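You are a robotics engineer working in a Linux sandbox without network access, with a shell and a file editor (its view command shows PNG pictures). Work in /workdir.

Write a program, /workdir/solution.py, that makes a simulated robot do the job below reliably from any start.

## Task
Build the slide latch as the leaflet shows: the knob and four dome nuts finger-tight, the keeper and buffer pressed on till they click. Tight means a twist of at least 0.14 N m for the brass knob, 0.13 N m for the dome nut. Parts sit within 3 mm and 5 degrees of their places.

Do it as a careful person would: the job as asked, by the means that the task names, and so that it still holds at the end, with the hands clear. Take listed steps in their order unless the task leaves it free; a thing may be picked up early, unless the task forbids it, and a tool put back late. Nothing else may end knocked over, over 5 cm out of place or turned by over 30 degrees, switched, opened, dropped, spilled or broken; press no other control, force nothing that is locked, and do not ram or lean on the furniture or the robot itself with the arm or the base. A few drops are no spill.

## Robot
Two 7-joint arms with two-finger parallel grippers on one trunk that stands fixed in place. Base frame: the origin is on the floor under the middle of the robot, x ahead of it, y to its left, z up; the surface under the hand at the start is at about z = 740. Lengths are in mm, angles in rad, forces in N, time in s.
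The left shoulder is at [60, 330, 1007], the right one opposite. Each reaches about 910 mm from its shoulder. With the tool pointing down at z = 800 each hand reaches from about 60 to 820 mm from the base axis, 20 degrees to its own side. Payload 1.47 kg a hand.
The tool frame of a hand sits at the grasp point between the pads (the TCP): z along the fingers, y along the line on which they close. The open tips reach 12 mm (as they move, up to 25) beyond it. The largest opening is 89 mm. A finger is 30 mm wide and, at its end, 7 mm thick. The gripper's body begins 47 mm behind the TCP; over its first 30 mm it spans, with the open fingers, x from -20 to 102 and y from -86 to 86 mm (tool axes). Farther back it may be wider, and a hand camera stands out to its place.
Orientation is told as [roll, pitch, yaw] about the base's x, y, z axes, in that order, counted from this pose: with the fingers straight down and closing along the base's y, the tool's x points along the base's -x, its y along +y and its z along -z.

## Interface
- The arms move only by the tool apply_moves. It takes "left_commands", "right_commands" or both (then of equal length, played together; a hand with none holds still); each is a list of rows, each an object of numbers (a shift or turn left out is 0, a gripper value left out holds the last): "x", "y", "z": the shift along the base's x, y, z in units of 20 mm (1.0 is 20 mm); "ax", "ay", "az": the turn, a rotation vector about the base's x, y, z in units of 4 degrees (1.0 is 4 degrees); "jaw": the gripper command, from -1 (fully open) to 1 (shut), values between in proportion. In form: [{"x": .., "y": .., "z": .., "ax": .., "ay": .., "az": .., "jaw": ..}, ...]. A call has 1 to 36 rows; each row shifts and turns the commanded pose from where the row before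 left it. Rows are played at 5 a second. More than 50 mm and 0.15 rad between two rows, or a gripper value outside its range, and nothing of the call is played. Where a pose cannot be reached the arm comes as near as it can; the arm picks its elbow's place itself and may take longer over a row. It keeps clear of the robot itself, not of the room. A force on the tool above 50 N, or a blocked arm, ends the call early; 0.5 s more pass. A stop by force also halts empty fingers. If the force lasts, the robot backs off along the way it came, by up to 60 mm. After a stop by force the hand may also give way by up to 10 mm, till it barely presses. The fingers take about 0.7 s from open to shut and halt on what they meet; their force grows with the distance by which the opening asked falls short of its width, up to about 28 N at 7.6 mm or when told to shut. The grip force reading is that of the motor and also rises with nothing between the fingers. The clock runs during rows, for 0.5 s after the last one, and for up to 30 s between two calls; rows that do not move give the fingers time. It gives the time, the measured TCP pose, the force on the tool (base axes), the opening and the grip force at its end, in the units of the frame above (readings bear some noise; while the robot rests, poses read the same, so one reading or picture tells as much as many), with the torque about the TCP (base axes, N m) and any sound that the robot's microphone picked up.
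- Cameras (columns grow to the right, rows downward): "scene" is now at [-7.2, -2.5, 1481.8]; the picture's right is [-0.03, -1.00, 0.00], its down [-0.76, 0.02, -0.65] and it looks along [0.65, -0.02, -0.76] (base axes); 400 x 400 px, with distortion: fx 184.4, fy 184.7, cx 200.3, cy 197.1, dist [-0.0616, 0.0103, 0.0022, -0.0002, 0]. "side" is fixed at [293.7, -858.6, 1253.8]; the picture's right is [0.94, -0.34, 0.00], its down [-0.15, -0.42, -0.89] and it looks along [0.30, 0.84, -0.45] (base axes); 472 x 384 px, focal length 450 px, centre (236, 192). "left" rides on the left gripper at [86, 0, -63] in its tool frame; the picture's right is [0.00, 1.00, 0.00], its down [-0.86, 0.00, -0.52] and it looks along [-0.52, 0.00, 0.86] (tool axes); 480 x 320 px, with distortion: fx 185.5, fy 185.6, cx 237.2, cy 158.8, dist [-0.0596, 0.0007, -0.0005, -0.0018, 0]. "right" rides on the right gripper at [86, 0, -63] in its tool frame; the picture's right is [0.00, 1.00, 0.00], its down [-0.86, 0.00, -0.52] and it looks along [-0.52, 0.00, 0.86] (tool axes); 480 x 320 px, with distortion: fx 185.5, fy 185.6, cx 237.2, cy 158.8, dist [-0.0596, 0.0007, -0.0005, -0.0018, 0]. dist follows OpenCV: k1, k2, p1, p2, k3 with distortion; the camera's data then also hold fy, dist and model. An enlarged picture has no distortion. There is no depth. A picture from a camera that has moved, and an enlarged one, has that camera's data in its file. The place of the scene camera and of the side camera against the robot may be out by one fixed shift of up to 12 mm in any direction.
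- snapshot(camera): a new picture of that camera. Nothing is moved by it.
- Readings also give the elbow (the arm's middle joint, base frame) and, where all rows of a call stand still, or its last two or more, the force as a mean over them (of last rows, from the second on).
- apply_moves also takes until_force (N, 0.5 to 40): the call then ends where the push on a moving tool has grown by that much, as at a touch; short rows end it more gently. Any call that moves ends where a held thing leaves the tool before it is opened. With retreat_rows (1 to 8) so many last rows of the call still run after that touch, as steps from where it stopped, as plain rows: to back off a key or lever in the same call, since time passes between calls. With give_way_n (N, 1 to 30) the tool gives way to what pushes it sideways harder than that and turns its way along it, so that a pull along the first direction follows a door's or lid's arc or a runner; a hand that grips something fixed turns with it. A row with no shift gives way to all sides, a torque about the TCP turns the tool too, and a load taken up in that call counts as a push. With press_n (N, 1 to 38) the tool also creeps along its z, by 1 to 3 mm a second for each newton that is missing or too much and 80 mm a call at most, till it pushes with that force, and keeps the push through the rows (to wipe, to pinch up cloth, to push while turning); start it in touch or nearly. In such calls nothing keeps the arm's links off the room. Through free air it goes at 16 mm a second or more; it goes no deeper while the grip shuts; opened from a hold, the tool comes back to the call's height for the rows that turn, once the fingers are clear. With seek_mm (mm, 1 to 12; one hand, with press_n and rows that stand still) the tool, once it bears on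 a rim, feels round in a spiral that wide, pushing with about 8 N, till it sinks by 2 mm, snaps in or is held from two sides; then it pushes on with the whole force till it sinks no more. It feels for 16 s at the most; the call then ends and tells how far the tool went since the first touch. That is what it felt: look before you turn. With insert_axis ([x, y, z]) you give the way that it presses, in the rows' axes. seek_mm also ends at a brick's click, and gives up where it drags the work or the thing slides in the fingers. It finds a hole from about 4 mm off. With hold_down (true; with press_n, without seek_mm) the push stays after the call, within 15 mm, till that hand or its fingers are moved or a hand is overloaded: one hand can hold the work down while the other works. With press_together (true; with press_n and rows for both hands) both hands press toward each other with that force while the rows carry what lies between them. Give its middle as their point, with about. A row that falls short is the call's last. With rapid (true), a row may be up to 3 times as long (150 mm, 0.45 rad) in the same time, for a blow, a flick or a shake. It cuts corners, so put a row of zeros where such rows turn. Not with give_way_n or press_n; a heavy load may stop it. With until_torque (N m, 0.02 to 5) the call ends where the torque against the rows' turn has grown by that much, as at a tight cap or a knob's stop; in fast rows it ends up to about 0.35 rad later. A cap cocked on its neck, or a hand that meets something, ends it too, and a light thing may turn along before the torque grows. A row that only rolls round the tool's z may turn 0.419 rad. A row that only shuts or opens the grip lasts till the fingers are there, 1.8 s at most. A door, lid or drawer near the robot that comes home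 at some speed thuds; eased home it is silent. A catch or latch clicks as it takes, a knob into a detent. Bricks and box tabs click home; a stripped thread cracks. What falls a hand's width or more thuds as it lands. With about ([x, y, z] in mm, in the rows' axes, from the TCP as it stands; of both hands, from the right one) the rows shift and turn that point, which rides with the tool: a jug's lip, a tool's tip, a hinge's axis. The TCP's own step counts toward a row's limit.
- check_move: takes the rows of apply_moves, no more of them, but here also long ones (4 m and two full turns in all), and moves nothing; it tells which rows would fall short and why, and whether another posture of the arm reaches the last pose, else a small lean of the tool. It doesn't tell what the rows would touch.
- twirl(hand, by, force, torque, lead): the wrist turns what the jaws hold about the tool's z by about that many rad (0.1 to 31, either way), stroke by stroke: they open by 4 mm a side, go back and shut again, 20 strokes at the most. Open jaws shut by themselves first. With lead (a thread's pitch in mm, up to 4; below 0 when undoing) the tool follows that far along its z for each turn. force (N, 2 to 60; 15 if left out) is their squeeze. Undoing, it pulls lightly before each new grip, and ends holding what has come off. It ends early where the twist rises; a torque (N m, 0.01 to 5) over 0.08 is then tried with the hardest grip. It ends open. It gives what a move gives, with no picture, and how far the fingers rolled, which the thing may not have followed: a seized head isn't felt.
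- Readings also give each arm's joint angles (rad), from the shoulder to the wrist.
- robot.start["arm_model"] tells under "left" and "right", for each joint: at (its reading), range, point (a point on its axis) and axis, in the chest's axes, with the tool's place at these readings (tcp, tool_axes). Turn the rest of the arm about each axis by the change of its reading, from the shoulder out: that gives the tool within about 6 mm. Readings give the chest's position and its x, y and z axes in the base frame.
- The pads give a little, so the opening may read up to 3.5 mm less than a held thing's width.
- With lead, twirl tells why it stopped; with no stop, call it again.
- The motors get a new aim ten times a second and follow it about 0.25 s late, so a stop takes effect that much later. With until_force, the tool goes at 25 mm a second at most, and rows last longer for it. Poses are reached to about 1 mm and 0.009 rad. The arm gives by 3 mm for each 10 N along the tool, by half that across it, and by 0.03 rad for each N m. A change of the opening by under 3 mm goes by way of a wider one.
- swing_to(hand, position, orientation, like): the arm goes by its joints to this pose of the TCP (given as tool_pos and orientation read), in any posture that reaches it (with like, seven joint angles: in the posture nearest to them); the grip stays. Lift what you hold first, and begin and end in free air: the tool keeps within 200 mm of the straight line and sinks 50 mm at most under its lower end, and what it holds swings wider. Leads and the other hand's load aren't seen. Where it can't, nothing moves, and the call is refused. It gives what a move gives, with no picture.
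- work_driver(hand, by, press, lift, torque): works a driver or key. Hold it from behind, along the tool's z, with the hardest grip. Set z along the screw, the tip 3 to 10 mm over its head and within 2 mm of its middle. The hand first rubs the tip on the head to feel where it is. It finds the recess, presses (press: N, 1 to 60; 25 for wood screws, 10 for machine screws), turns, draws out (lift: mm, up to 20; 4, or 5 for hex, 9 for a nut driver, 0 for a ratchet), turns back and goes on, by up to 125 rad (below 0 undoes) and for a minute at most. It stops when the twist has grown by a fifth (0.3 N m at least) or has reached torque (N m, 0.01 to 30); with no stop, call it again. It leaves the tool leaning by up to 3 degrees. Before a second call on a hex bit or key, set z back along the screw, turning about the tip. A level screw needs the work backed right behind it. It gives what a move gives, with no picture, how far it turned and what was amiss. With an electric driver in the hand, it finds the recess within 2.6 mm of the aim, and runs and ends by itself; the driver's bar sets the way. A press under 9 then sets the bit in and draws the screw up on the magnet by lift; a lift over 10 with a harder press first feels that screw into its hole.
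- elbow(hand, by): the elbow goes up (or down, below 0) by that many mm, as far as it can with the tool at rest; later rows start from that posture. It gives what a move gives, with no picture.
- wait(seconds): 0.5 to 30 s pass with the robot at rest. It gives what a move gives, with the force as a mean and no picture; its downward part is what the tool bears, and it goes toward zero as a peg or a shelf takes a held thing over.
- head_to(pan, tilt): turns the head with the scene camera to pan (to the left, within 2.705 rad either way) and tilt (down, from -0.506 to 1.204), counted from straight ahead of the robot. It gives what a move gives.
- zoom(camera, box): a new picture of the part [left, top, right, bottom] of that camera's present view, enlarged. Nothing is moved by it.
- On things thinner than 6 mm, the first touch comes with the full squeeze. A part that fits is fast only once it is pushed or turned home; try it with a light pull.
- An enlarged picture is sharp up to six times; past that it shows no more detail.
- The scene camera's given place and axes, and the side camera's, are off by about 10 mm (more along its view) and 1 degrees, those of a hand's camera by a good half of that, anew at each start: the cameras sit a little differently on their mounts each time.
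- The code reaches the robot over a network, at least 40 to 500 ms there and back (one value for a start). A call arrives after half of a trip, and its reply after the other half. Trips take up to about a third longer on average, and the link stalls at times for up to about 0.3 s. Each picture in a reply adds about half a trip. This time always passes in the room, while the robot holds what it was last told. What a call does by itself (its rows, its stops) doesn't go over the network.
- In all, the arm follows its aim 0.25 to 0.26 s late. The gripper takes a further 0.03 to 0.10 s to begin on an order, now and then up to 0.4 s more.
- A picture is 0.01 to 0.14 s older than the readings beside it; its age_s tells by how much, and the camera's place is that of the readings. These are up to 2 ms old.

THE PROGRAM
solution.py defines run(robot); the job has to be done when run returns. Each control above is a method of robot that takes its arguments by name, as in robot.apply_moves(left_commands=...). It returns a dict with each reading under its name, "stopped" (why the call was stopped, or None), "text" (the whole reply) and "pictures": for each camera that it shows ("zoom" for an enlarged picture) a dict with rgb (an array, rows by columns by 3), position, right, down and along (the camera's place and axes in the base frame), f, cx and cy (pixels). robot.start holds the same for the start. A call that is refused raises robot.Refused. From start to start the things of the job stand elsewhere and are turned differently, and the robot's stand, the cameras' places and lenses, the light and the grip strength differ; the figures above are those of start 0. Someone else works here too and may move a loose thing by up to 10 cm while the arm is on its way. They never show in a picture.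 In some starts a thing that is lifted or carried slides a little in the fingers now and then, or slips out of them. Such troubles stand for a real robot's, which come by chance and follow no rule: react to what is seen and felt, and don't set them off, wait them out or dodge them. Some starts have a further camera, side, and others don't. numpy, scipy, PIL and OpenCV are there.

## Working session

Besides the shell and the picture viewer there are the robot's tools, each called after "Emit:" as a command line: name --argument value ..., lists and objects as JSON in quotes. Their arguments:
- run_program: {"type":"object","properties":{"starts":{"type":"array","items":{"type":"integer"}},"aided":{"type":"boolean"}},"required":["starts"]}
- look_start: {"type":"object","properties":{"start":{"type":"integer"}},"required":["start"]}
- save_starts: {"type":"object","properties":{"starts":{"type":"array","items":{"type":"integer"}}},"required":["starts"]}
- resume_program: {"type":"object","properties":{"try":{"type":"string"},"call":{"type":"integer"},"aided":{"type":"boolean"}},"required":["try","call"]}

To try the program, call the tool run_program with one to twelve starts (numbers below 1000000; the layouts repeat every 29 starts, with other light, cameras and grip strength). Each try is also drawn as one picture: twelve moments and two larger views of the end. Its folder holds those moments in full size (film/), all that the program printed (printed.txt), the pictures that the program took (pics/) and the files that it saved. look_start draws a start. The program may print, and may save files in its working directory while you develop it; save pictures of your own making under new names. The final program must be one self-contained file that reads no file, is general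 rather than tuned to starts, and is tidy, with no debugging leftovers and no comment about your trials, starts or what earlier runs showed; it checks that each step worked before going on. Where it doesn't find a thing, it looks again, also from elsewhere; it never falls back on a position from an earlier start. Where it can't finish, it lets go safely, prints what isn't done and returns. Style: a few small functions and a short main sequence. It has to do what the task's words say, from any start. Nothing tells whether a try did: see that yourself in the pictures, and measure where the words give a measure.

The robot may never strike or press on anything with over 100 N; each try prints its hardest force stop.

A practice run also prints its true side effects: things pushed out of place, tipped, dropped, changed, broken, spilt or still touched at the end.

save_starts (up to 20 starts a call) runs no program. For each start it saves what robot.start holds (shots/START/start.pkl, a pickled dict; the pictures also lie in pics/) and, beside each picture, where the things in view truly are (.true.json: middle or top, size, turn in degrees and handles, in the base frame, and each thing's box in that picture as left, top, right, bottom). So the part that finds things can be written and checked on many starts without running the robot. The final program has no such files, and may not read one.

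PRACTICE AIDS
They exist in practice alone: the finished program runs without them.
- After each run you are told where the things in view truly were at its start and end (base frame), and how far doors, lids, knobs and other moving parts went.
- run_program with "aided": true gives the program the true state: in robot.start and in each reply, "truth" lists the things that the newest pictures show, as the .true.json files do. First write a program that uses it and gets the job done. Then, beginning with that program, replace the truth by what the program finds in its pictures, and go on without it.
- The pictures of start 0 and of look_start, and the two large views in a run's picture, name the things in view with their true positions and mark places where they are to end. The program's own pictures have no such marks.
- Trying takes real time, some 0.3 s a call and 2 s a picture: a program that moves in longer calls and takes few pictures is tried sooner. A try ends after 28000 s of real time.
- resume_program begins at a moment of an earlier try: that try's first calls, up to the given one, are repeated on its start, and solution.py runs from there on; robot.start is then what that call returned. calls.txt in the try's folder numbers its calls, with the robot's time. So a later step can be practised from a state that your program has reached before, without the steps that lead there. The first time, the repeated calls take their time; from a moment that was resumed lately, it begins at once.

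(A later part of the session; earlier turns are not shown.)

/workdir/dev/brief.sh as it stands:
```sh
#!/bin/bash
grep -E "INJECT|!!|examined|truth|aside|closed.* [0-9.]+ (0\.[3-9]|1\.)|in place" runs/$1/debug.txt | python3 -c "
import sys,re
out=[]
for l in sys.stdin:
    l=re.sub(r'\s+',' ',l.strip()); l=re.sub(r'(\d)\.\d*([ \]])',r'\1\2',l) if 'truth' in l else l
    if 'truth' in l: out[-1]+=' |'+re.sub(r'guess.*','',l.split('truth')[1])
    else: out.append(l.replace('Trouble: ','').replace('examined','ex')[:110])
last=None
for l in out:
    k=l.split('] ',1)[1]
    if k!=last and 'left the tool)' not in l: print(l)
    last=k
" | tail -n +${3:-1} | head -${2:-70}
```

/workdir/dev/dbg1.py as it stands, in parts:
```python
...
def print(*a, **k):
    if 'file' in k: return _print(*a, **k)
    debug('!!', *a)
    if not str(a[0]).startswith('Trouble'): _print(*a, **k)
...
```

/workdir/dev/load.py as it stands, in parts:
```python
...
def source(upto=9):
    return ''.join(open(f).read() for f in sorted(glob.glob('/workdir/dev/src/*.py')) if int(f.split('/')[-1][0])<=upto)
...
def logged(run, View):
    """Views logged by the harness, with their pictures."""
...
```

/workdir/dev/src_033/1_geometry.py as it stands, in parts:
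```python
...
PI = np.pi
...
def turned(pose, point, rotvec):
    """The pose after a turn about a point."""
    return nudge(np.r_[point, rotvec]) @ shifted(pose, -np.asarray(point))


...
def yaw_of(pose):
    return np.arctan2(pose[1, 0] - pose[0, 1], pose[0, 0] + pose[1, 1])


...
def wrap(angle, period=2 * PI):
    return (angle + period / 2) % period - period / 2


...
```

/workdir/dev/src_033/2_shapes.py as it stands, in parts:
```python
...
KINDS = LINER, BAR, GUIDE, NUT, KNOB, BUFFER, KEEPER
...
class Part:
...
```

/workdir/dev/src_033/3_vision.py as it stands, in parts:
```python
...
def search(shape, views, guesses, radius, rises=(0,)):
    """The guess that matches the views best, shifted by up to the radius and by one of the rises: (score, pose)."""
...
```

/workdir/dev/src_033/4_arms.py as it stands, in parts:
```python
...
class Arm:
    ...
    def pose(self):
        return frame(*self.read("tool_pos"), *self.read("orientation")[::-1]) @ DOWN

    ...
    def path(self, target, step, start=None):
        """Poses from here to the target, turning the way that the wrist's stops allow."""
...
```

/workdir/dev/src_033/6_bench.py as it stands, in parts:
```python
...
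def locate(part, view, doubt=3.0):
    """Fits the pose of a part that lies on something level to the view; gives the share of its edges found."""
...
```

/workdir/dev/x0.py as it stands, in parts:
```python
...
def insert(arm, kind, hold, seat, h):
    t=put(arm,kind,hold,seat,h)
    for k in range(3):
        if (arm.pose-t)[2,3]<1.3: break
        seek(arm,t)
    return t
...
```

```bash
cd /workdir; for s in 91 92 93 94 95 96 97 98 99 100 101 116; do echo "== $s"; dev/brief.sh 033_start$s 25; done
```

```text
== 91
[135] aside [495.13 -15.04] drop -4.0 tilt 0 0 hand 0.0
[155] ex slide bar 0.42 [590.42 20.2 762.4 ] tilt 169 | [496.0, -16.0, 748] tilt 0 yaw 90 
[158] in place liner 0.97 [-0.43 -0.27 0. ]
[162] in place liner 0.94 [0.6 0.29 0. ]
[195] aside [495.13 -15.04] drop -4.0 tilt 0 0 hand 0.0
[551] in place slide bar 0.83 [-0.49 0.15 0. ]
[607] in place slide bar 0.78 [-0.13 0.15 0. ]
[677] in place slide bar 0.8 [0.05 0. 0. ]
[684] !! RESULT ok worst 1.1 t 1257.9
[684] !! calls 684 pictures 108 real s 1029
== 92
[186] aside [445.03 -14.95] drop -4.0 tilt 0 0 hand 0.0
[457] in place slide bar 0.89 [-0.02 -0.36 0. ]
[460] !! the knob is not where it was.
[470] in place slide bar 0.86 [0.13 0.2 0. ]
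[479] ex knob 0.98 [ 451.32 -268.75 759.8 ] tilt 0 | [451.0, -269.0, 760] tilt 0 yaw 23 
[535] in place slide bar 0.74 [-0.13 -0.36 0. ]
[584] aside [445.03 -14.95] drop -4.0 tilt 0 0 hand 0.0
[623] in place slide bar 0.79 [ 0.07 -0.22 0. ]
[629] !! RESULT ok worst 0.2 t 1280.2
[629] !! calls 629 pictures 106 real s 930
== 93
[201] aside [520. -14.99] drop -4.0 tilt 0 0 hand 0.0
[202] !! the left hand did not get where it should (stopped in row 15 (left hand): the held thing left the too
[223] ex guide 0.9 [501.85 136.41 750.82] tilt 1 | [502.0, 137.0, 751] tilt 0 yaw 10 
[530] in place slide bar 0.89 [-0.1 -0.24 0. ]
[583] in place slide bar 0.84 [-0.07 0.32 0. ]
[645] in place slide bar 0.83 [-0.06 0.16 0. ]
[652] !! RESULT ok worst 1.1 t 1349.3
[652] !! calls 652 pictures 102 real s 1006
== 94
[106] closed 3.9 4 0.48 0.48 Grip
[106] aside [520. -65.02] drop -4.0 tilt 0 0 hand 0.48
[157] closed 0.1 8 0.36 0.36 Grip
[157] !! the fingers missed the slide bar.
[175] ex slide bar 0.88 [ 815.07 -107.16 748.51] tilt 2 | [816.0, -107.0, 748] tilt 0 yaw 103 
[185] closed 7.5 8 0.48 0.48 Grip
[185] aside [540. 194.98] drop -4.0 tilt 0 0 hand 0.48
[203] ex slide bar 0.9 [538.35 193.79 747.33] tilt 2 | [538.0, 193.0, 748] tilt 0 yaw 60 
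[281] !! the guide is not where it was.
[303] ex guide 0.93 [645.99 141.02 750.92] tilt 1 | [646.0, 141.0, 751] tilt 0 yaw 59 
[313] aside [500. -65.02] drop -4.0 tilt 0 0 hand 0.0
[331] ex guide 0.9 [501.47 -64.85 750.96] tilt 1 | [501.0, -65.0, 751] tilt 0 yaw -180 
[660] in place slide bar 0.85 [-0.12 -0.22 0. ]
[718] in place slide bar 0.78 [-0.25 -0.41 0. ]
[767] aside [520. -65.02] drop -4.0 tilt 0 0 hand 0.0
[807] in place slide bar 0.79 [-0.18 -0.07 0. ]
[814] !! RESULT ok worst 1.1 t 1461.7
[814] !! calls 814 pictures 125 real s 1170
== 95
[456] in place slide bar 0.87 [ 0.65 -0.04 0. ]
[509] in place slide bar 0.72 [0.13 1.9 0. ]
[521] in place slide bar 0.65 [ 0.24 -1.62 0. ]
[573] !! the right hand did not get where it should (stopped in row 8 (right hand): the held thing left the to
[589] ex keeper 0.91 [ 513.62 -331.07 751.07] tilt 3 | [513.0, -331.0, 751] tilt 0 yaw -10 
[620] in place slide bar 0.89 [ 0.06 -0.96 0. ]
[628] !! RESULT ok worst 1.0 t 1101.4
[628] !! calls 628 pictures 105 real s 850
== 96
[92] aside [520. -14.99] drop -0.4 tilt 0 0 hand 0.24
[481] in place slide bar 0.86 [0.2 0.57 0. ]
[491] closed 29.6 30 0.6 0.6 Grip
[491] aside [520. -14.99] drop -4.0 tilt 0 0 hand 0.6
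[503] in place slide bar 0.86 [ 0.35 -0.02 0. ]
[557] in place slide bar 0.79 [ 0.06 -0.47 0. ]
[659] in place slide bar 0.8 [ 0.02 -0.22 0. ]
[665] !! RESULT ok worst 1.4 t 1195.2
[665] !! calls 665 pictures 102 real s 915
== 97
[151] aside [444.92 -39.95] drop -4.0 tilt 0 0 hand 0.0
[217] !! the guide is not where it was.
[236] ex guide 0.92 [350.76 -26.33 750.27] tilt 1 | [351.0, -26.0, 751] tilt 0 yaw -89 
[521] in place slide bar 0.87 [0.57 0.15 0. ]
[576] in place slide bar 0.83 [ 0.1 -0.66 0. ]
[657] in place slide bar 0.82 [-0.01 -0.43 0. ]
[667] !! RESULT ok worst 1.1 t 1385.4
[667] !! calls 667 pictures 106 real s 1022
== 98
[481] in place slide bar 0.92 [-0.17 0.71 0. ]
[537] in place slide bar 0.71 [-0.11 0.73 0. ]
[549] in place slide bar 0.89 [ 0.05 -1.39 0. ]
[623] in place slide bar 0.7 [-0.27 -0.84 0. ]
[630] !! RESULT ok worst 1.0 t 1194.1
[630] !! calls 630 pictures 110 real s 899
== 99
[194] aside [494.99 10.04] drop -4.0 tilt 0 0 hand 0.0
[489] in place slide bar 0.91 [ 0.21 -0.33 0. ]
[547] in place slide bar 0.86 [-0.14 -0.33 0. ]
[652] aside [494.99 10.04] drop -4.0 tilt 0 0 hand 0.0
[697] in place slide bar 0.85 [-0.16 -0.02 0. ]
[705] !! RESULT ok worst 1.1 t 1275.2
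[705] !! calls 705 pictures 115 real s 929
== 100
[486] in place slide bar 0.89 [ 0.35 -1.39 0. ]
[542] in place slide bar 0.76 [-0.05 -0.03 0. ]
[552] in place slide bar 0.88 [0.22 2.21 0. ]
[599] closed 33.9 34 0.3 0.3 Grip
[618] in place slide bar 0.87 [ 0.28 -0.4 0. ]
[625] !! RESULT ok worst 1.4 t 1167.9
[625] !! calls 625 pictures 94 real s 838
== 101
[547] in place slide bar 0.9 [ 0.42 -0.83 0. ]
[604] in place slide bar 0.87 [ 0.04 -1.88 0. ]
[618] in place slide bar 0.84 [0.18 2.37 0. ]
[678] !! the right hand did not get where it should (stopped in row 9 (right hand): the held thing left the to
[696] ex keeper 0.81 [ 599.74 -220.73 751.27] tilt 1 | [600.0, -221.0, 751] tilt 0 yaw -91 
[727] in place slide bar 0.87 [ 0.26 -0.02 0. ]
[734] !! RESULT ok worst 1.4 t 1249.3
[734] !! calls 734 pictures 104 real s 956
== 116
[102] closed 23.9 24 0.3 0.31 Grip
[193] closed 24.0 24 0.36 0.36 Grip
[309] !! the dome nut is not where it was.
[327] ex dome nut 0.85 [ 531.76 -271.25 749.02] tilt 2 | [532.0, -271.0, 749] tilt 0 yaw 36 
[398] ex dome nut 0.84 [ 736.58 -402.38 749.24] tilt 1 | [737.0, -402.0, 749] tilt 0 yaw -113 
[413] !! the right hand did not get where it should (stopped in row 11 (right hand): the held thing left the t
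[431] ex dome nut 0.87 [ 714.24 -317.11 749.29] tilt 1 | [714.0, -317.0, 749] tilt 0 yaw -92 
[494] ex dome nut 0.71 [766.56 -37.96 748.87] tilt 5 | [767.0, -38.0, 749] tilt 0 yaw -167 
[509] !! the dome nut does not lie still.
[526] ex dome nut 0.77 [767.71 -38.15 748.3 ] tilt 3 | [767.0, -38.0, 749] tilt 0 yaw -167 
[541] !! the dome nut does not lie still.
[558] ex dome nut 0.78 [767.35 -37.46 749.19] tilt 5 | [767.0, -38.0, 749] tilt 0 yaw -167 
[569] closed 17.6 17 0.36 0.36 Grip
[628] in place slide bar 0.88 [0.02 0.19 0. ]
[686] in place slide bar 0.87 [-0.1 -0.74 0. ]
[764] in place slide bar 0.81 [-0.24 -0.15 0. ]
[771] !! RESULT ok worst 1.0 t 1392.3
[771] !! calls 771 pictures 136 real s 1069
```

```bash
cd /workdir; for s in 91 92 93 94 95 96 97 98 99 100 101 116; do echo "== $s: $(grep -h 'tight after' runs/033_start$s/debug.txt | awk '{print $4}' | tr '\n' ' ') seeks $(grep -c ' seek' runs/033_start$s/debug.txt) vain $(grep -c 'in vain' runs/033_start$s/debug.txt)"; done; grep -h "creep" runs/033_start94/debug.txt runs/033_start99/debug.txt| head -20; cat runs/033_start94/printed.txt | head -20; ls runs/033_start94
```

```text
== 91: 4.63 4.64 4.63 4.66 4.8  seeks 3 vain 0
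== 92: 4.64 4.66 4.64 4.63 4.8  seeks 1 vain 0
== 93: 4.62 4.62 4.64 4.64 4.8  seeks 1 vain 0
== 94: 4.63 4.63 4.63 4.64 4.8  seeks 3 vain 1
== 95: 4.65 4.64 4.64 4.63 4.81  seeks 2 vain 0
== 96: 4.65 4.63 4.63 4.64 4.8  seeks 1 vain 0
== 97: 4.64 4.66 4.64 4.81 4.8  seeks 0 vain 2
== 98: 4.62 4.63 4.61 4.65 4.79  seeks 1 vain 0
== 99: 4.66 4.63 4.58 4.66 4.8  seeks 1 vain 0
== 100: 4.61 4.64 4.64 4.64 4.8  seeks 2 vain 0
== 101: 4.64 4.62 4.63 5.4 4.8  seeks 4 vain 4
== 116: 4.62 4.66 4.65 4.65 4.8  seeks 3 vain 1
[447]   creep 0.78 [0.1  0.25 0.38] 17.3
[521]   creep 1.84 [0.22 0.28 0.26] 17.6
[578]   creep in vain 3.15 [ 0.02 -0.03  0.    0.01  0.01] 16.9
[592]   creep 0.79 [0.19 0.35 0.34] 17.2
[649]   creep 4.03 [0.25 0.26 0.34] 17.0
[713]   creep 0.82 [0.03 0.26 0.35] 29.3
[282]   creep 4.16 [0.18 0.29 0.29] 17.0
[350]   creep 0.78 [0.19 0.27 0.32] 17.2
[418]   creep 0.49 [0.21 0.27 0.34] 17.3
[476]   creep 4.14 [0.2  0.31 0.33] 17.6
[542]   creep 0.86 [0.03 0.21 0.24 0.26] 29.4
RESULT ok worst 1.1 t 1461.7
calls 814 pictures 125 real s 1170
calls.txt
debug.txt
film
film.png
log.pkl
pics
printed.txt
solution.py
views.pkl
```

```bash
cd /workdir; awk '/STEP 8/,/STEP 9/' runs/033_start101/debug.txt | cut -c1-190; echo; awk '/STEP 8/,/STEP 9/' runs/033_start97/debug.txt | cut -c1-190
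```

```text
[418] STEP 8 dome nut round 1 t 743.8
[422]   changes []
[426]   spot dome nut right [495.56 -43.43] 0.9 [0.13 0.46] 0.12 tilt 0 cost 0.6
[429]   spot dome nut right [495.35 -44.  ] 0.93 [-0.2  -0.57] 0.07 tilt 0 cost 0.6
[433]   closed 17.1 17 0 0.0 Grip
[435]   taken 17.0 22.3 0.87 [ 0.08 -0.27 -0.6 ]
[438]   in hand 0.74 0.87 [0.02 0.01 0.04] [-0.02  6.35  0.03]
[442]   lower 4 [-0.43  0.01  7.02] [-1.   1.1 -0.3] []
[443]   turned [-0.4   0.35  6.92] [-3.  -0.7  3.2]
[447]   pull True [0. 0. 0.] [-1.   0.2 -1. ] []
[449]   strokes right 0 240
[455]     stroke 0 19.1 [-1.2 -0.2  0.1] [-0.79  0.38 -0.25]
[457]     stroke 1 16.8 [-2.2 -2.7 -0.7] [-0.69  0.68  0.35]
[459]     stroke 2 17.2 [-0.7 -1.   0.6] [ 0.41 -0.12  1.05]
[461]     stroke 3 17.0 [-0.9  0.4  0.1] [-0.69  0.38 -0.35]
[463]     stroke 4 16.5 [-0.1  2.3  0. ] [-0.29 -0.02 -0.55]
[465]     stroke 5 16.7 [-2.6 -1.8  0.3] [-0.69  0.58 -0.95]
[467]     stroke 6 17.0 [ 0.8 -1.2  0.5] [-0.29  0.18  0.35]
[469]     stroke 7 16.9 [0.5 0.  0.3] [ 0.61 -0.32 -0.85]
[486]   creep in vain 0.85 [ 0.17  0.21  0.18  0.18  0.17  0.19  0.12  0.14  0.1   0.08  0.09  0.04  0.06  0.05  0.02 -0.02] 19.4
[500]   creep in vain 1.9 [ 0.16  0.16  0.12  0.1   0.12  0.05  0.09  0.11  0.07  0.07  0.05  0.03 -0.02] 19.2
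[513]   creep in vain 2.92 [ 0.2   0.12  0.11  0.13  0.14  0.15  0.07  0.09  0.05  0.05  0.02 -0.03] 19.6
[527]   creep in vain 4.01 [ 0.24  0.19  0.14  0.16  0.11  0.09  0.05  0.08  0.07  0.05  0.06  0.05 -0.  ] 19.3
[529]     stroke 8 18.6 [3.8 3.4 2.4] [ 0.91 -0.82 -1.15]
[533]   creep 0.45 [0.29 0.17 0.15] 19.0
[534]   tight after 5.4 turns
[538]   seen 0.75 [-0.14 -0.28 -0.13] [-0.   -0.25  8.  ]
[538] STEP 9 knob round 1 t 920.1

[445] STEP 8 dome nut round 1 t 952.5
[448]   changes []
[451]   spot dome nut right [ 678.97 -325.81] 0.75 [-1.64 -2.26] 0.16 tilt 0 cost 0.6
[454]   spot dome nut right [ 678.45 -325.97] 0.71 [-0.52 -0.16] 0.06 tilt 0 cost 0.6
[459]   closed 17.1 17 0 0.01 Grip
[461]   taken 17.1 27.4 0.85 [ 0.53 -0.14  0.3 ]
[464]   in hand 0.83 0.85 [ 0.08 -0.07  0.11] [-0.17 11.64  0.13]
[467]   lower 4 [-0.13  0.03  7.22] [ 0.3 -1.1  0.3] []
[468]   turned [0.04 0.03 7.02] [-1.9  0.4  3.3]
[473]   pull True [0. 0. 0.] [ 0.1 -0.3 -0.9] []
[475]   strokes right 0 180
[480]     stroke 0 16.7 [-0.3  0.3  0. ] [-0.48  0.43 -0.66]
[488]   creep in vain 3.4 [0.02 0.03 0.06 0.07 0.03 0.03 0.03] 16.7
[490]     stroke 1 17.1 [-2.5 -1.5  0.7] [-3.28  5.83  5.14]
[492]     stroke 2 16.8 [-1.4 -0.2 -0.3] [ 0.62 -0.77 -0.26]
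[494]     stroke 3 17.1 [ 0.6  1.3 -0.2] [-0.88  1.33 -0.76]
[496]     stroke 4 16.8 [-3.  -1.3  1.8] [0.02 0.23 0.04]
[498]     stroke 5 16.6 [0.2 0.4 0. ] [ 0.22 -0.77 -0.06]
[500]     stroke 6 17.1 [-0.2 -0.6 -0.5] [ 0.12  0.03 -0.36]
[502]     stroke 7 17.3 [1.7 0.2 1.2] [ 0.12 -0.17  0.24]
[504]     stroke 8 17.1 [ 2.8  1.3 -0.3] [0.02 0.03 0.44]
[506]     stroke 9 17.4 [-0.3  0.9 -0.7] [-0.38  0.63  0.24]
[510]   creep 1.96 [0.3  0.27 0.25] 17.1
[511]   tight after 4.81 turns
[514]   seen 0.78 [-0.12  0.07  0.08] [ 0.91 -1.51  6.17]
[514] STEP 9 knob round 1 t 1098.4
```

```bash
cd /workdir; grep -E "spot|STEP|!!|taken" runs/033_start116/debug.txt | sed -n 20,75p | cut -c1-190; cat dev/showviews.py
```

```text
[195]   taken 24.0 27.4 0.96 [ 0.28 -0.23  0.12]
[226] STEP 5 dome nut round 1 t 366.7
[237]   spot dome nut right [ 454.65 -374.74] 0.86 [0.33 0.04] 0.06 tilt 0.06 cost 0.8
[240]   spot dome nut right [ 454.31 -374.9 ] 0.79 [-0.33 -0.16] 0.02 tilt 0.06 cost 0.8
[246]   taken 17.2 28.0 0.76 [ 1.75 -0.    0.06]
[299] STEP 6 dome nut round 1 t 511.9
[306]   spot dome nut right [ 531.77 -272.1 ] 0.59 [-0.83  0.18] -0.11 tilt 0 cost 0.5
[309]   spot dome nut right [ 531.08 -272.72] 0.44 [-0.69 -0.62] -0.0 tilt 0 cost 0.5
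[309] !! Trouble: the dome nut is not where it was.
[309] STEP 6 dome nut round 2 t 524.5
[331]   spot dome nut right [ 531.6  -271.25] 0.81 [-0.17 -0.35] 0.07 tilt 0 cost 0.5
[334]   spot dome nut right [ 531.72 -271.2 ] 0.88 [0.11 0.05] -0.05 tilt 0 cost 0.5
[340]   taken 16.9 27.5 0.83 [-0.11  0.06 -0.4 ]
[383] STEP 7 dome nut round 1 t 678.2
[403]   spot dome nut right [ 736.9  -402.78] 0.8 [ 0.21 -0.34] -0.02 tilt 0 cost 0.7
[406]   spot dome nut right [ 736.68 -402.66] 0.78 [-0.22  0.12] 0.06 tilt 0 cost 0.7
[412]   taken 17.1 28.3 0.71 [0.25 0.16 0.2 ]
[413] !! Trouble: the right hand did not get where it should (stopped in row 11 (right hand): the held thing left the tool; the commanded pose is now the measured one).
[413] STEP 7 dome nut round 2 t 742.0
[434]   spot dome nut right [ 714.65 -317.41] 0.84 [ 0.48 -0.24] 0.01 tilt 0 cost 0.6
[437]   spot dome nut right [ 714.53 -317.09] 0.8 [-0.13  0.32] 0.01 tilt 0 cost 0.6
[444]   taken 16.9 28.0 0.79 [ 0.01  0.17 -0.4 ]
[481] STEP 8 dome nut round 1 t 881.2
[497]   spot dome nut right [767.57 -37.8 ] 0.88 [1.72 0.68] -0.29 tilt 0.3 cost 1.6
[500]   spot dome nut right [768.48 -36.84] 0.59 [0.91 0.95] 0.2 tilt 0.3 cost 1.5
[503]   spot dome nut right [767.26 -37.71] 0.87 [-1.23 -0.87] -0.12 tilt 0.3 cost 1.6
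[506]   spot dome nut right [767.36 -37.74] 0.86 [ 0.1  -0.03] -0.08 tilt 0.3 cost 1.6
[509]   spot dome nut right [768.69 -36.96] 0.65 [1.34 0.78] 0.19 tilt 0.3 cost 1.5
[509] !! Trouble: the dome nut does not lie still.
[509] STEP 8 dome nut round 2 t 936.1
[529]   spot dome nut right [767.42 -37.55] 0.71 [-0.04  1.07] 0.08 tilt 0.3 cost 1.5
[532]   spot dome nut right [767.44 -37.76] 0.73 [ 0.02 -0.22] 0.06 tilt 0.3 cost 1.5
[535]   spot dome nut right [767.35 -37.93] 0.86 [-0.09 -0.17] -0.08 tilt 0.3 cost 1.6
[538]   spot dome nut right [768.62 -37.17] 0.67 [1.27 0.76] 0.21 tilt 0.3 cost 1.5
[541]   spot dome nut right [767.37 -37.96] 0.86 [-1.25 -0.78] -0.21 tilt 0.3 cost 1.6
[541] !! Trouble: the dome nut does not lie still.
[541] STEP 8 dome nut round 3 t 991.2
[561]   spot dome nut right [767.39 -37.87] 0.9 [-0.28  0.37] -0.23 tilt 0.3 cost 1.6
[564]   spot dome nut right [766.89 -38.57] 0.71 [-0.5 -0.7] 0.19 tilt 0.36 cost 1.8
[571]   taken 17.6 27.5 0.9 [-0.7   0.48 -0.23]
[620] STEP 9 knob round 1 t 1147.5
[631]   spot knob right [ 578.59 -160.81] 0.92 [0.34 0.3 ] 0.0 tilt 0 cost 0.5
[634]   spot knob right [ 578.71 -160.78] 0.92 [0.11 0.03] 0.0 tilt 0 cost 0.5
[639]   taken 29.8 28.0 0.88 [-0.34 -0.04  0.64]
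[688] STEP 10 buffer round 1 t 1270.3
[697]   spot buffer left [ 499.78 -148.72] 0.9 [0.21 0.81] 0.0 tilt 0 cost 0.8
[700]   spot buffer left [ 499.67 -148.53] 0.89 [-0.11  0.18] -0.0 tilt 0 cost 0.8
[705]   taken 20.2 27.7 0.74 [-0.69 -0.28  0.1 ]
[722] STEP 11 keeper round 1 t 1321.0
[730]   spot keeper right [ 633.91 -303.73] 0.82 [-0.06 -0.06] 0.0 tilt 0 cost 0.5
[733]   spot keeper right [ 634.04 -303.75] 0.82 [ 0.13 -0.02] -0.0 tilt 0 cost 0.5
[742]   taken 34.1 27.2 0.73 [ 0.26  0.18 -0.49]
[771] !! RESULT ok worst 1.0 t 1392.3
[771] !! calls 771 pictures 136 real s 1069
import sys; sys.path.insert(0,'/workdir/dev')
from load import *
exec(source(9))
K={k.name:k for k in KINDS}
V={v.meta['n']:v for v in logged(sys.argv[1],View)}
ims=[]
for n in map(int,sys.argv[2:]):
    v=V[min(V,key=lambda m:abs(m-n))]; m=v.meta
    ims.append(overlay(v,K[m['kind']].shape if m['kind'] else None,m['pose'],f"{m['n']} {m['who']} {m['side']}"))
sheet(ims,min(3,len(ims)),scale=0.9)
```

```bash
cd /workdir; python3 dev/showviews.py 033_start116 306 309 331 497 500 509; cat dev/load.py; grep -h " taken " runs/0{26,27,28,29,30,31,33}_*/debug.txt -H | python3 -c "
import sys,collections,numpy as np
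d=collections.defaultdict(list)
for l in sys.stdin:
    f,r=l.split(':',1); w=r.split()
    d[f.split('/')[1]].append(float(w[3]))
print(sorted((round(float(np.median(v)),1),k[-3:]) for k,v in d.items()))"
```

```text
import glob, pickle, sys
import numpy as np
from PIL import Image
np.set_printoptions(precision=2, suppress=True, linewidth=200)
def source(upto=9):
    return ''.join(open(f).read() for f in sorted(glob.glob('/workdir/dev/src/*.py')) if int(f.split('/')[-1][0])<=upto)
def views(run, View):
    d,truth,b = pickle.load(open(f'/workdir/runs/{run}/views.pkl','rb')); out={}
    for k,vs in d.items():
        out[k]=[]
        for s in vs:
            v=View.__new__(View); v.__dict__.update(s); v.rgb=v.rgb.astype(np.float32); out[k].append(v)
    return out,truth,b
def sheet(ims, cols, path='/tmp/m.png', scale=1):
    ims=[np.clip(i,0,255).astype(np.uint8) for i in ims]
    ims=[np.dstack([i]*3) if i.ndim==2 else i for i in ims]
    h=max(i.shape[0] for i in ims); w=max(i.shape[1] for i in ims)
    W=np.zeros((h*((len(ims)+cols-1)//cols),w*cols,3),np.uint8)
    for k,i in enumerate(ims): W[(k//cols)*h:(k//cols)*h+i.shape[0],(k%cols)*w:(k%cols)*w+i.shape[1]]=i
    im=Image.fromarray(W)
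    if scale!=1: im=im.resize((int(im.width*scale),int(im.height*scale)),Image.LANCZOS)
    im.save(path)
def overlay(v, shape, pose, text=''):
    import cv2
    im=np.clip(v.rgb,0,255).astype(np.uint8).copy()
    if shape is not None:
        for p in v.contour(shape,pose)[1]: cv2.circle(im,(int(p[0]*16),int(p[1]*16)),10,(0,255,255),-1,cv2.LINE_AA,4)
    cv2.putText(im,text,(3,12),0,0.42,(255,255,0),1,cv2.LINE_AA)
    return im
def logged(run, View):
    """Views logged by the harness, with their pictures."""
    import cv2
    out=[]
    files=sorted(glob.glob(f'/workdir/runs/{run}/pics/*_zoom.png'),key=lambda f:int(f.split('/')[-1].split('_')[0]))
    S=pickle.load(open(f'/workdir/runs/{run}/views.pkl','rb'))
    for s,f in zip(S,files[len(files)-len(S):]):
        rgb=np.array(Image.open(f).convert('RGB'))
        v=View(cv2.GaussianBlur(rgb.astype(np.float32),(0,0),0.8),s['focal'],s['centre'],s['camera'],s['screens']); v.meta=s; out.append(v)
    return out
[(19.9, 't96'), (20.0, 't89'), (21.9, '101'), (22.9, 't98'), (24.8, 't62'), (24.9, 't87'), (26.1, 't92'), (26.4, 't58'), (26.9, 't60'), (26.9, 't61'), (27.0, '100'), (27.5, 't90'), (27.6, 't97'), (27.8, 't65'), (27.8, 't88'), (27.8, 't93'), (27.8, 't94'), (27.9, 't64'), (27.9, 't66'), (27.9, 't67'), (27.9, 't71'), (27.9, 't72'), (27.9, 't95'), (27.9, 't99'), (28.0, '116'), (28.0, 't59'), (28.0, 't91'), (28.1, 't63')]grep: runs/026_*/debug.txt: No such file or directory
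grep: runs/027_*/debug.txt: No such file or directory
grep: runs/030_*/debug.txt: No such file or directory
```

View /tmp/m.png

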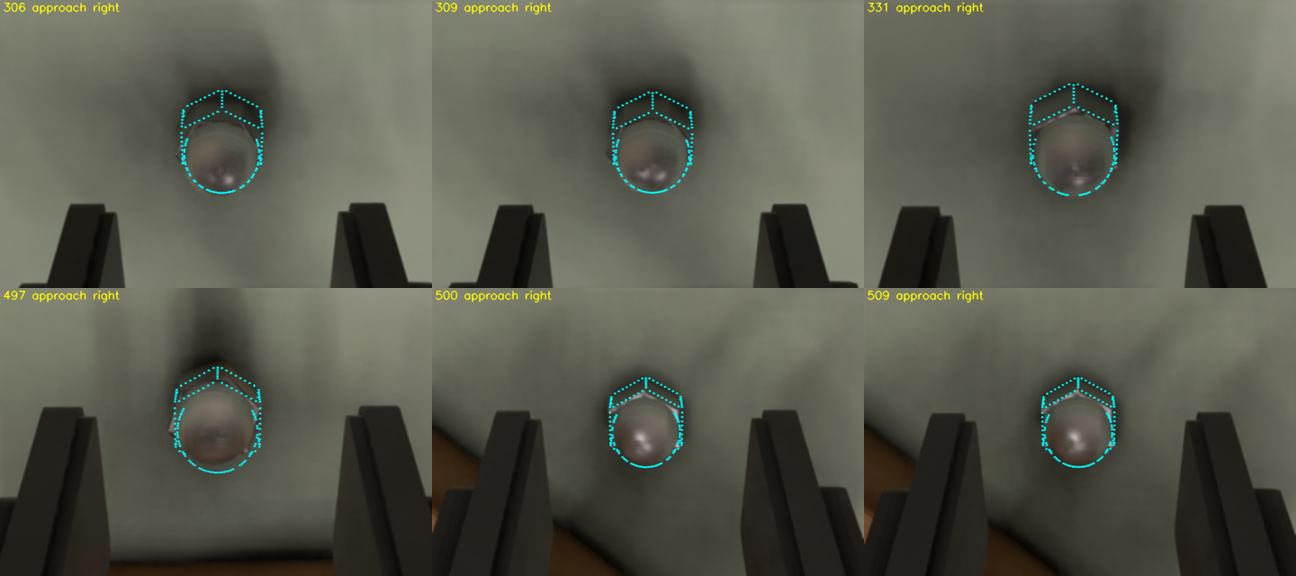

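```bash
cd /workdir; cat > dev/t_spot.py <<'EOF'
import sys; sys.path.insert(0,'/workdir/dev')
from load import *
exec(source(9))
def debug(*a): pass
K={k.name:k for k in KINDS}
NAMES={'liner':'nylon liner','slide bar':'slide bar','guide':'bolt guide','dome nut':'dome nut','knob':'brass knob','buffer':'rubber buffer','keeper':'brass keeper'}
def spot2(part, view, radius=10):
    turns = min(0.13, 2 / part.kind.size) * np.arange(-4, 5) if part.kind.period or not part.upright else [0]
    guesses = [turned(part.pose, part.middle, (0, 0, turn)) for turn in turns]
    poses = [part.pose] + [search(part.kind.shape, [view], guesses, within)[1] for within in (1, 4, radius)]
    options = [Part(part.kind, pose) for pose in poses]
    shares = [locate(option, view) for option in options]
    part.pose = options[np.argmax(shares)].pose
    return max(shares)
def spot3(part, view, radius=10):
    turns = min(0.13, 2 / part.kind.size) * np.arange(-4, 5) if part.kind.period or not part.upright else [0]
    guesses = [turned(part.pose, part.middle, (0, 0, turn)) for turn in turns]
    poses = [part.pose] + [search(part.kind.shape, [view], guesses, within)[1] for within in (1, 4, radius)]
    poses += [search(part.kind.shape, [view], [guess], 3)[1] for guess in guesses[::2]]
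    options = [Part(part.kind, pose) for pose in poses]
    shares = [locate(option, view) for option in options]
    part.pose = options[np.argmax(shares)].pose
    return max(shares)
import time
res=[]
for run in sys.argv[1:]:
    _,log=pickle.load(open(f'/workdir/runs/{run}/log.pkl','rb'))
    for v in logged(run,View):
        m=v.meta
        if m['who']!='approach' or m['kind']!='dome nut': continue
        T=[t for t in log[m['n']-1][2].get('truth',[]) if t['name']==NAMES[m['kind']]]
        if not T: continue
        t=min(T,key=lambda t:norm(np.array(t['centre'][:2])-m['pose'][:2,3]))
        if norm(np.array(t['centre'][:2])-m['pose'][:2,3])>10: continue
        row=[]
        for f in (spot,spot2,spot3):
            p=Part(K[m['kind']],m['pose'].copy()); s=f(p,v)
            row+=[s,norm(p.pose[:2,3]-t['centre'][:2]),abs(np.degrees(wrap(yaw_of(p.pose)-np.radians(t['yaw'])-PI/6*0,PI/3)))]
        res.append(row)
        if min(row[0::3])<0.66 or np.ptp(row[2::3])>4: print(run[-3:],m['n'],np.array(row))
res=np.array(res); print(len(res)); print('mean',res.mean(0)); print('p95',np.percentile(res,95,0)); print('p5',np.percentile(res,5,0))
EOF
python3 dev/t_spot.py $(ls runs | grep ^033)
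```

```text
100 425 [0.8  0.6  5.31 0.8  0.6  5.31 0.89 0.71 0.32]
101 226 [0.69 0.23 6.99 0.78 0.07 0.29 0.78 0.07 0.29]
101 285 [ 0.54  2.48  4.31  0.63  0.89 28.77  0.72  0.49 28.35]
116 306 [ 0.59  1.12 25.02  0.61  0.89 29.29  0.61  0.89 29.29]
116 309 [ 0.44  1.95 24.96  0.62  0.6  25.09  0.62  0.6  25.09]
116 331 [0.81 0.47 4.23 0.85 0.35 0.41 0.89 0.72 0.17]
116 500 [ 0.59  1.88 11.1   0.73  0.73  0.75  0.73  0.73  0.75]
116 509 [ 0.65  1.99 10.66  0.72  0.81  0.97  0.72  0.81  0.97]
116 532 [0.73 0.5  4.8  0.75 0.52 0.49 0.75 0.52 0.49]
116 538 [ 0.67  1.82 12.01  0.73  0.67  0.42  0.73  0.67  0.42]
116 564 [ 0.71  0.58 12.52  0.81  0.27  1.34  0.81  0.27  1.34]
t91 359 [0.84 0.06 5.98 0.84 0.06 5.98 0.87 0.12 0.24]
t91 422 [0.64 0.69 4.08 0.64 0.69 4.08 0.64 0.69 4.08]
t91 487 [0.62 2.63 6.01 0.62 2.63 6.01 0.71 0.63 5.51]
t91 490 [0.64 2.35 0.91 0.64 2.35 0.91 0.64 2.35 0.91]
t91 493 [ 0.66  2.14  4.61  0.66  2.14  4.61  0.68  0.59 10.07]
t92 226 [ 0.67  1.37 21.17  0.68  1.38 27.12  0.87  0.72  0.98]
t92 229 [ 0.71  0.8  14.95  0.72  0.89 20.24  0.84  0.56  0.39]
t93 472 [0.75 0.68 8.1  0.78 0.34 7.7  0.89 0.13 0.73]
t94 361 [0.64 1.24 2.34 0.64 1.24 2.34 0.67 0.46 1.56]
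t94 364 [0.65 0.33 8.34 0.7  0.52 1.69 0.7  0.49 0.08]
t94 460 [ 0.52  1.87 11.87  0.6   1.37 29.5   0.6   1.37 29.5 ]
t95 389 [ 0.61  2.55 13.53  0.7   0.23 22.16  0.85  0.77  0.91]
t95 395 [ 0.77  0.6  11.12  0.89  0.51  1.49  0.89  0.51  1.49]
t96 420 [0.74 0.38 9.53 0.74 0.38 9.53 0.77 0.33 4.3 ]
t97 266 [ 0.56  1.34 11.23  0.57  1.66 24.2   0.66  0.98  0.48]
t97 451 [0.75 0.19 6.45 0.75 0.19 6.45 0.8  0.15 0.63]
t97 454 [ 0.71  0.55 10.11  0.82  0.45  3.87  0.82  0.45  3.87]
113
mean [0.8  0.69 3.77 0.82 0.6  3.55 0.83 0.54 2.46]
p95 [ 0.91  1.97 12.21  0.92  1.29 22.98  0.92  0.98  7.26]
p5 [0.6  0.12 0.24 0.63 0.09 0.16 0.67 0.09 0.1 ]
```

```bash
cd /workdir; for r in 033_start96 031_start89 033_start101 033_start98; do echo == $r; grep -hE "creep|tight after" runs/$r/debug.txt | cut -c1-150; done
```

```text
== 033_start96
[287]   creep 1.98 [0.23 0.19 0.22] 17.6
[288]   tight after 4.65 turns
[349]   creep 0.79 [0.15 0.15 0.29] 17.1
[350]   tight after 4.63 turns
[409]   creep 0.82 [0.22 0.21 0.19] 18.2
[410]   tight after 4.63 turns
[469]   creep 0.9 [0.22 0.22 0.22] 18.0
[470]   tight after 4.64 turns
[552]   creep 0.83 [0.03 0.23 0.27 0.25] 29.3
[553]   tight after 4.8 turns
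== 031_start89
[468]   creep 0.9 [0.13 0.15 0.2  0.24] 17.9
[469]   tight after 4.64 turns
[579]   creep in vain 1.67 [0.07 0.04 0.   0.01 0.05] 17.2
[591]   creep 0.85 [0.17 0.25 0.26] 17.6
[592]   tight after 4.64 turns
[725]   creep 0.8 [0.25 0.24 0.17] 17.9
[726]   tight after 4.63 turns
[894]   creep 0.96 [0.19 0.19 0.22] 17.6
[895]   tight after 4.65 turns
[1058]   creep 0.84 [0.08 0.26 0.22 0.24] 29.1
[1059]   tight after 4.8 turns
== 033_start101
[272]   creep 4.03 [0.21 0.21 0.26] 18.0
[273]   tight after 4.64 turns
[341]   creep 0.76 [0.25 0.23 0.23] 17.5
[342]   tight after 4.62 turns
[414]   creep 0.85 [0.14 0.21 0.21 0.19] 17.8
[415]   tight after 4.63 turns
[486]   creep in vain 0.85 [ 0.17  0.21  0.18  0.18  0.17  0.19  0.12  0.14  0.1   0.08  0.09  0.04  0.06  0.05  0.02 -0.02] 19.4
[500]   creep in vain 1.9 [ 0.16  0.16  0.12  0.1   0.12  0.05  0.09  0.11  0.07  0.07  0.05  0.03 -0.02] 19.2
[513]   creep in vain 2.92 [ 0.2   0.12  0.11  0.13  0.14  0.15  0.07  0.09  0.05  0.05  0.02 -0.03] 19.6
[527]   creep in vain 4.01 [ 0.24  0.19  0.14  0.16  0.11  0.09  0.05  0.08  0.07  0.05  0.06  0.05 -0.  ] 19.3
[533]   creep 0.45 [0.29 0.17 0.15] 19.0
[534]   tight after 5.4 turns
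[599]   creep 0.86 [0.04 0.22 0.21 0.23] 29.4
[600]   tight after 4.8 turns
== 033_start98
[294]   creep 3.91 [0.15 0.22 0.22] 17.6
[295]   tight after 4.62 turns
[353]   creep 0.8 [0.22 0.25 0.2 ] 17.7
[354]   tight after 4.63 turns
[412]   creep 0.7 [0.14 0.28 0.27] 17.6
[413]   tight after 4.61 turns
[467]   creep 4.1 [0.16 0.21 0.25] 17.5
[468]   tight after 4.65 turns
[532]   creep 0.79 [0.08 0.26 0.36] 29.8
[533]   tight after 4.79 turns
```

```bash
cd /workdir; cat > dev/t_spot.py <<'EOF'
import sys; sys.path.insert(0,'/workdir/dev')
from load import *
exec(source(9))
def debug(*a): pass
K={k.name:k for k in KINDS}
NAMES={'liner':'nylon liner','slide bar':'slide bar','guide':'bolt guide','dome nut':'dome nut','knob':'brass knob','buffer':'rubber buffer','keeper':'brass keeper'}
def spot3(part, view, radius=10):
    shape = part.kind.shape
    turns = min(0.13, 2.6 / part.kind.size) * np.arange(-4, 5) if part.kind.period else [0]
    guesses = [turned(part.pose, part.middle, (0, 0, turn)) for turn in turns]
    poses = [search(shape, [view], guesses, within)[1] for within in (1, radius)]
    poses += [search(shape, [view], [guess], 4)[1] for guess in guesses[::2]]
    options = [Part(part.kind, pose) for pose in [part.pose] + poses]
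    shares = [locate(option, view) for option in options]
    part.pose = options[np.argmax(shares)].pose
    return max(shares)
import time, collections
res=collections.defaultdict(list)
for run in sys.argv[1:]:
    _,log=pickle.load(open(f'/workdir/runs/{run}/log.pkl','rb'))
    for v in logged(run,View):
        m=v.meta
        if m['who'] not in ('approach','take','in_place'): continue
        T=[t for t in log[m['n']-1][2].get('truth',[]) if t['name']==NAMES[m['kind']]]
        if not T: continue
        t=min(T,key=lambda t:norm(np.array(t['centre'][:2])-m['pose'][:2,3]))
        if norm(np.array(t['centre'][:2])-m['pose'][:2,3])>10: continue
        row=[]; k=K[m['kind']]
        for f in (spot,spot3):
            t0=time.time()
            p=Part(k,m['pose'].copy()); s=f(p,v,{'approach':10,'take':8,'in_place':25}[m['who']])
            row+=[s,norm(p.pose[:2,3]-t['centre'][:2]),abs(np.degrees(wrap(yaw_of(p.pose)-np.radians(t['yaw']),min(k.period,PI/2)))) if k.period else 0,time.time()-t0]
        res[m['kind'],m['who']].append(row)
        if row[5]>row[1]+0.6 or row[6]>row[2]+3: print('worse',run[-3:],m['n'],m['kind'],m['who'],np.array(row))
for key,r in sorted(res.items()):
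    r=np.array(r); print(key,len(r),'mean',r.mean(0),'max',r.max(0)[[1,2,5,6]],'min',r.min(0)[[0,4]])
EOF
python3 dev/t_spot.py $(ls runs | grep ^033)
```

```text
worse 116 306 dome nut approach [ 0.59  1.12 25.02  0.08  0.61  0.89 29.29  0.12]
worse 116 412 dome nut take [ 0.71  0.85  1.05  0.07  0.72  0.78 12.65  0.13]
worse 116 444 dome nut take [ 0.79  0.63  5.37  0.08  0.72  0.63 14.47  0.13]
worse 116 541 dome nut approach [0.86 0.37 0.19 0.08 0.84 0.35 3.69 0.13]
worse t91 72 liner take [0.75 0.31 3.08 0.09 0.91 1.08 0.41 0.14]
worse t91 431 dome nut take [ 0.78  0.51  5.8   0.08  0.7   0.53 13.4   0.13]
worse t91 490 dome nut approach [0.64 2.35 0.91 0.08 0.66 0.98 7.16 0.13]
worse t94 361 dome nut approach [ 0.64  1.24  2.34  0.09  0.66  1.48 25.55  0.14]
worse t94 606 dome nut approach [0.8  0.63 0.92 0.08 0.8  0.61 4.26 0.14]
worse t96 310 dome nut take [ 0.66  0.19  0.43  0.08  0.68  0.24 15.41  0.13]
worse t97 405 dome nut take [0.74 0.44 0.68 0.08 0.8  0.4  7.16 0.12]
worse t98 372 dome nut take [ 0.85  0.58 11.22  0.08  0.85  0.58 14.57  0.12]
worse t98 433 dome nut take [ 0.86  0.41  4.77  0.07  0.88  0.4  29.25  0.12]
worse t98 549 slide bar in_place [0.89 0.09 0.04 0.14 0.87 0.79 0.18 0.23]
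worse t99 295 dome nut approach [0.88 0.71 3.03 0.09 0.82 0.73 7.3  0.13]
worse t99 440 dome nut take [ 0.82  0.39  6.76  0.08  0.87  0.4  28.86  0.12]
('buffer', 'approach') 24 mean [0.88 0.47 0.   0.06 0.88 0.47 0.   0.06] max [1.24 0.   1.24 0.  ] min [0.76 0.76]
('buffer', 'take') 12 mean [0.77 0.82 0.   0.05 0.77 0.81 0.   0.05] max [1.6 0.  1.6 0. ] min [0.68 0.69]
('dome nut', 'approach') 113 mean [0.8  0.69 3.77 0.08 0.83 0.56 2.1  0.13] max [ 2.63 25.02  1.74 29.29] min [0.44 0.58]
('dome nut', 'take') 49 mean [0.81 0.72 4.42 0.08 0.82 0.73 3.76 0.13] max [ 2.16 24.    2.13 29.25] min [0.66 0.68]
('guide', 'approach') 65 mean [0.94 0.44 0.26 0.08 0.94 0.44 0.26 0.13] max [1.16 0.65 1.16 0.65] min [0.83 0.83]
('guide', 'take') 24 mean [0.9  0.58 0.26 0.09 0.91 0.58 0.26 0.14] max [1.6  0.57 1.6  0.57] min [0.83 0.83]
('keeper', 'approach') 34 mean [0.86 0.52 0.32 0.07 0.87 0.51 0.34 0.12] max [0.96 0.71 0.96 1.43] min [0.68 0.68]
('keeper', 'take') 14 mean [0.8  0.53 0.33 0.08 0.8  0.49 0.32 0.12] max [1.11 1.08 0.96 0.56] min [0.52 0.52]
('knob', 'approach') 26 mean [0.94 0.58 0.   0.06 0.94 0.57 0.   0.07] max [1.4 0.  1.4 0. ] min [0.9 0.9]
('knob', 'take') 12 mean [0.87 0.71 0.   0.06 0.87 0.7  0.   0.07] max [1.08 0.   1.08 0.  ] min [0.77 0.77]
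('liner', 'approach') 53 mean [0.95 0.54 0.33 0.09 0.95 0.54 0.32 0.15] max [0.96 0.75 0.96 0.75] min [0.86 0.86]
('liner', 'in_place') 2 mean [0.96 0.81 0.19 0.1  0.96 0.81 0.14 0.14] max [0.94 0.27 0.94 0.27] min [0.94 0.94]
('liner', 'take') 24 mean [0.9  0.69 0.89 0.08 0.91 0.68 0.49 0.13] max [1.27 5.22 1.25 0.99] min [0.75 0.76]
('slide bar', 'approach') 30 mean [0.85 0.52 0.31 0.09 0.86 0.49 0.35 0.16] max [1.55 0.84 0.83 0.95] min [0.72 0.74]
('slide bar', 'in_place') 42 mean [0.83 0.47 0.21 0.14 0.83 0.5  0.18 0.23] max [1.23 0.59 1.24 0.55] min [0.65 0.7 ]
('slide bar', 'take') 12 mean [0.8  0.61 0.44 0.1  0.82 0.56 0.48 0.16] max [1.53 0.9  1.23 1.07] min [0.65 0.74]
```

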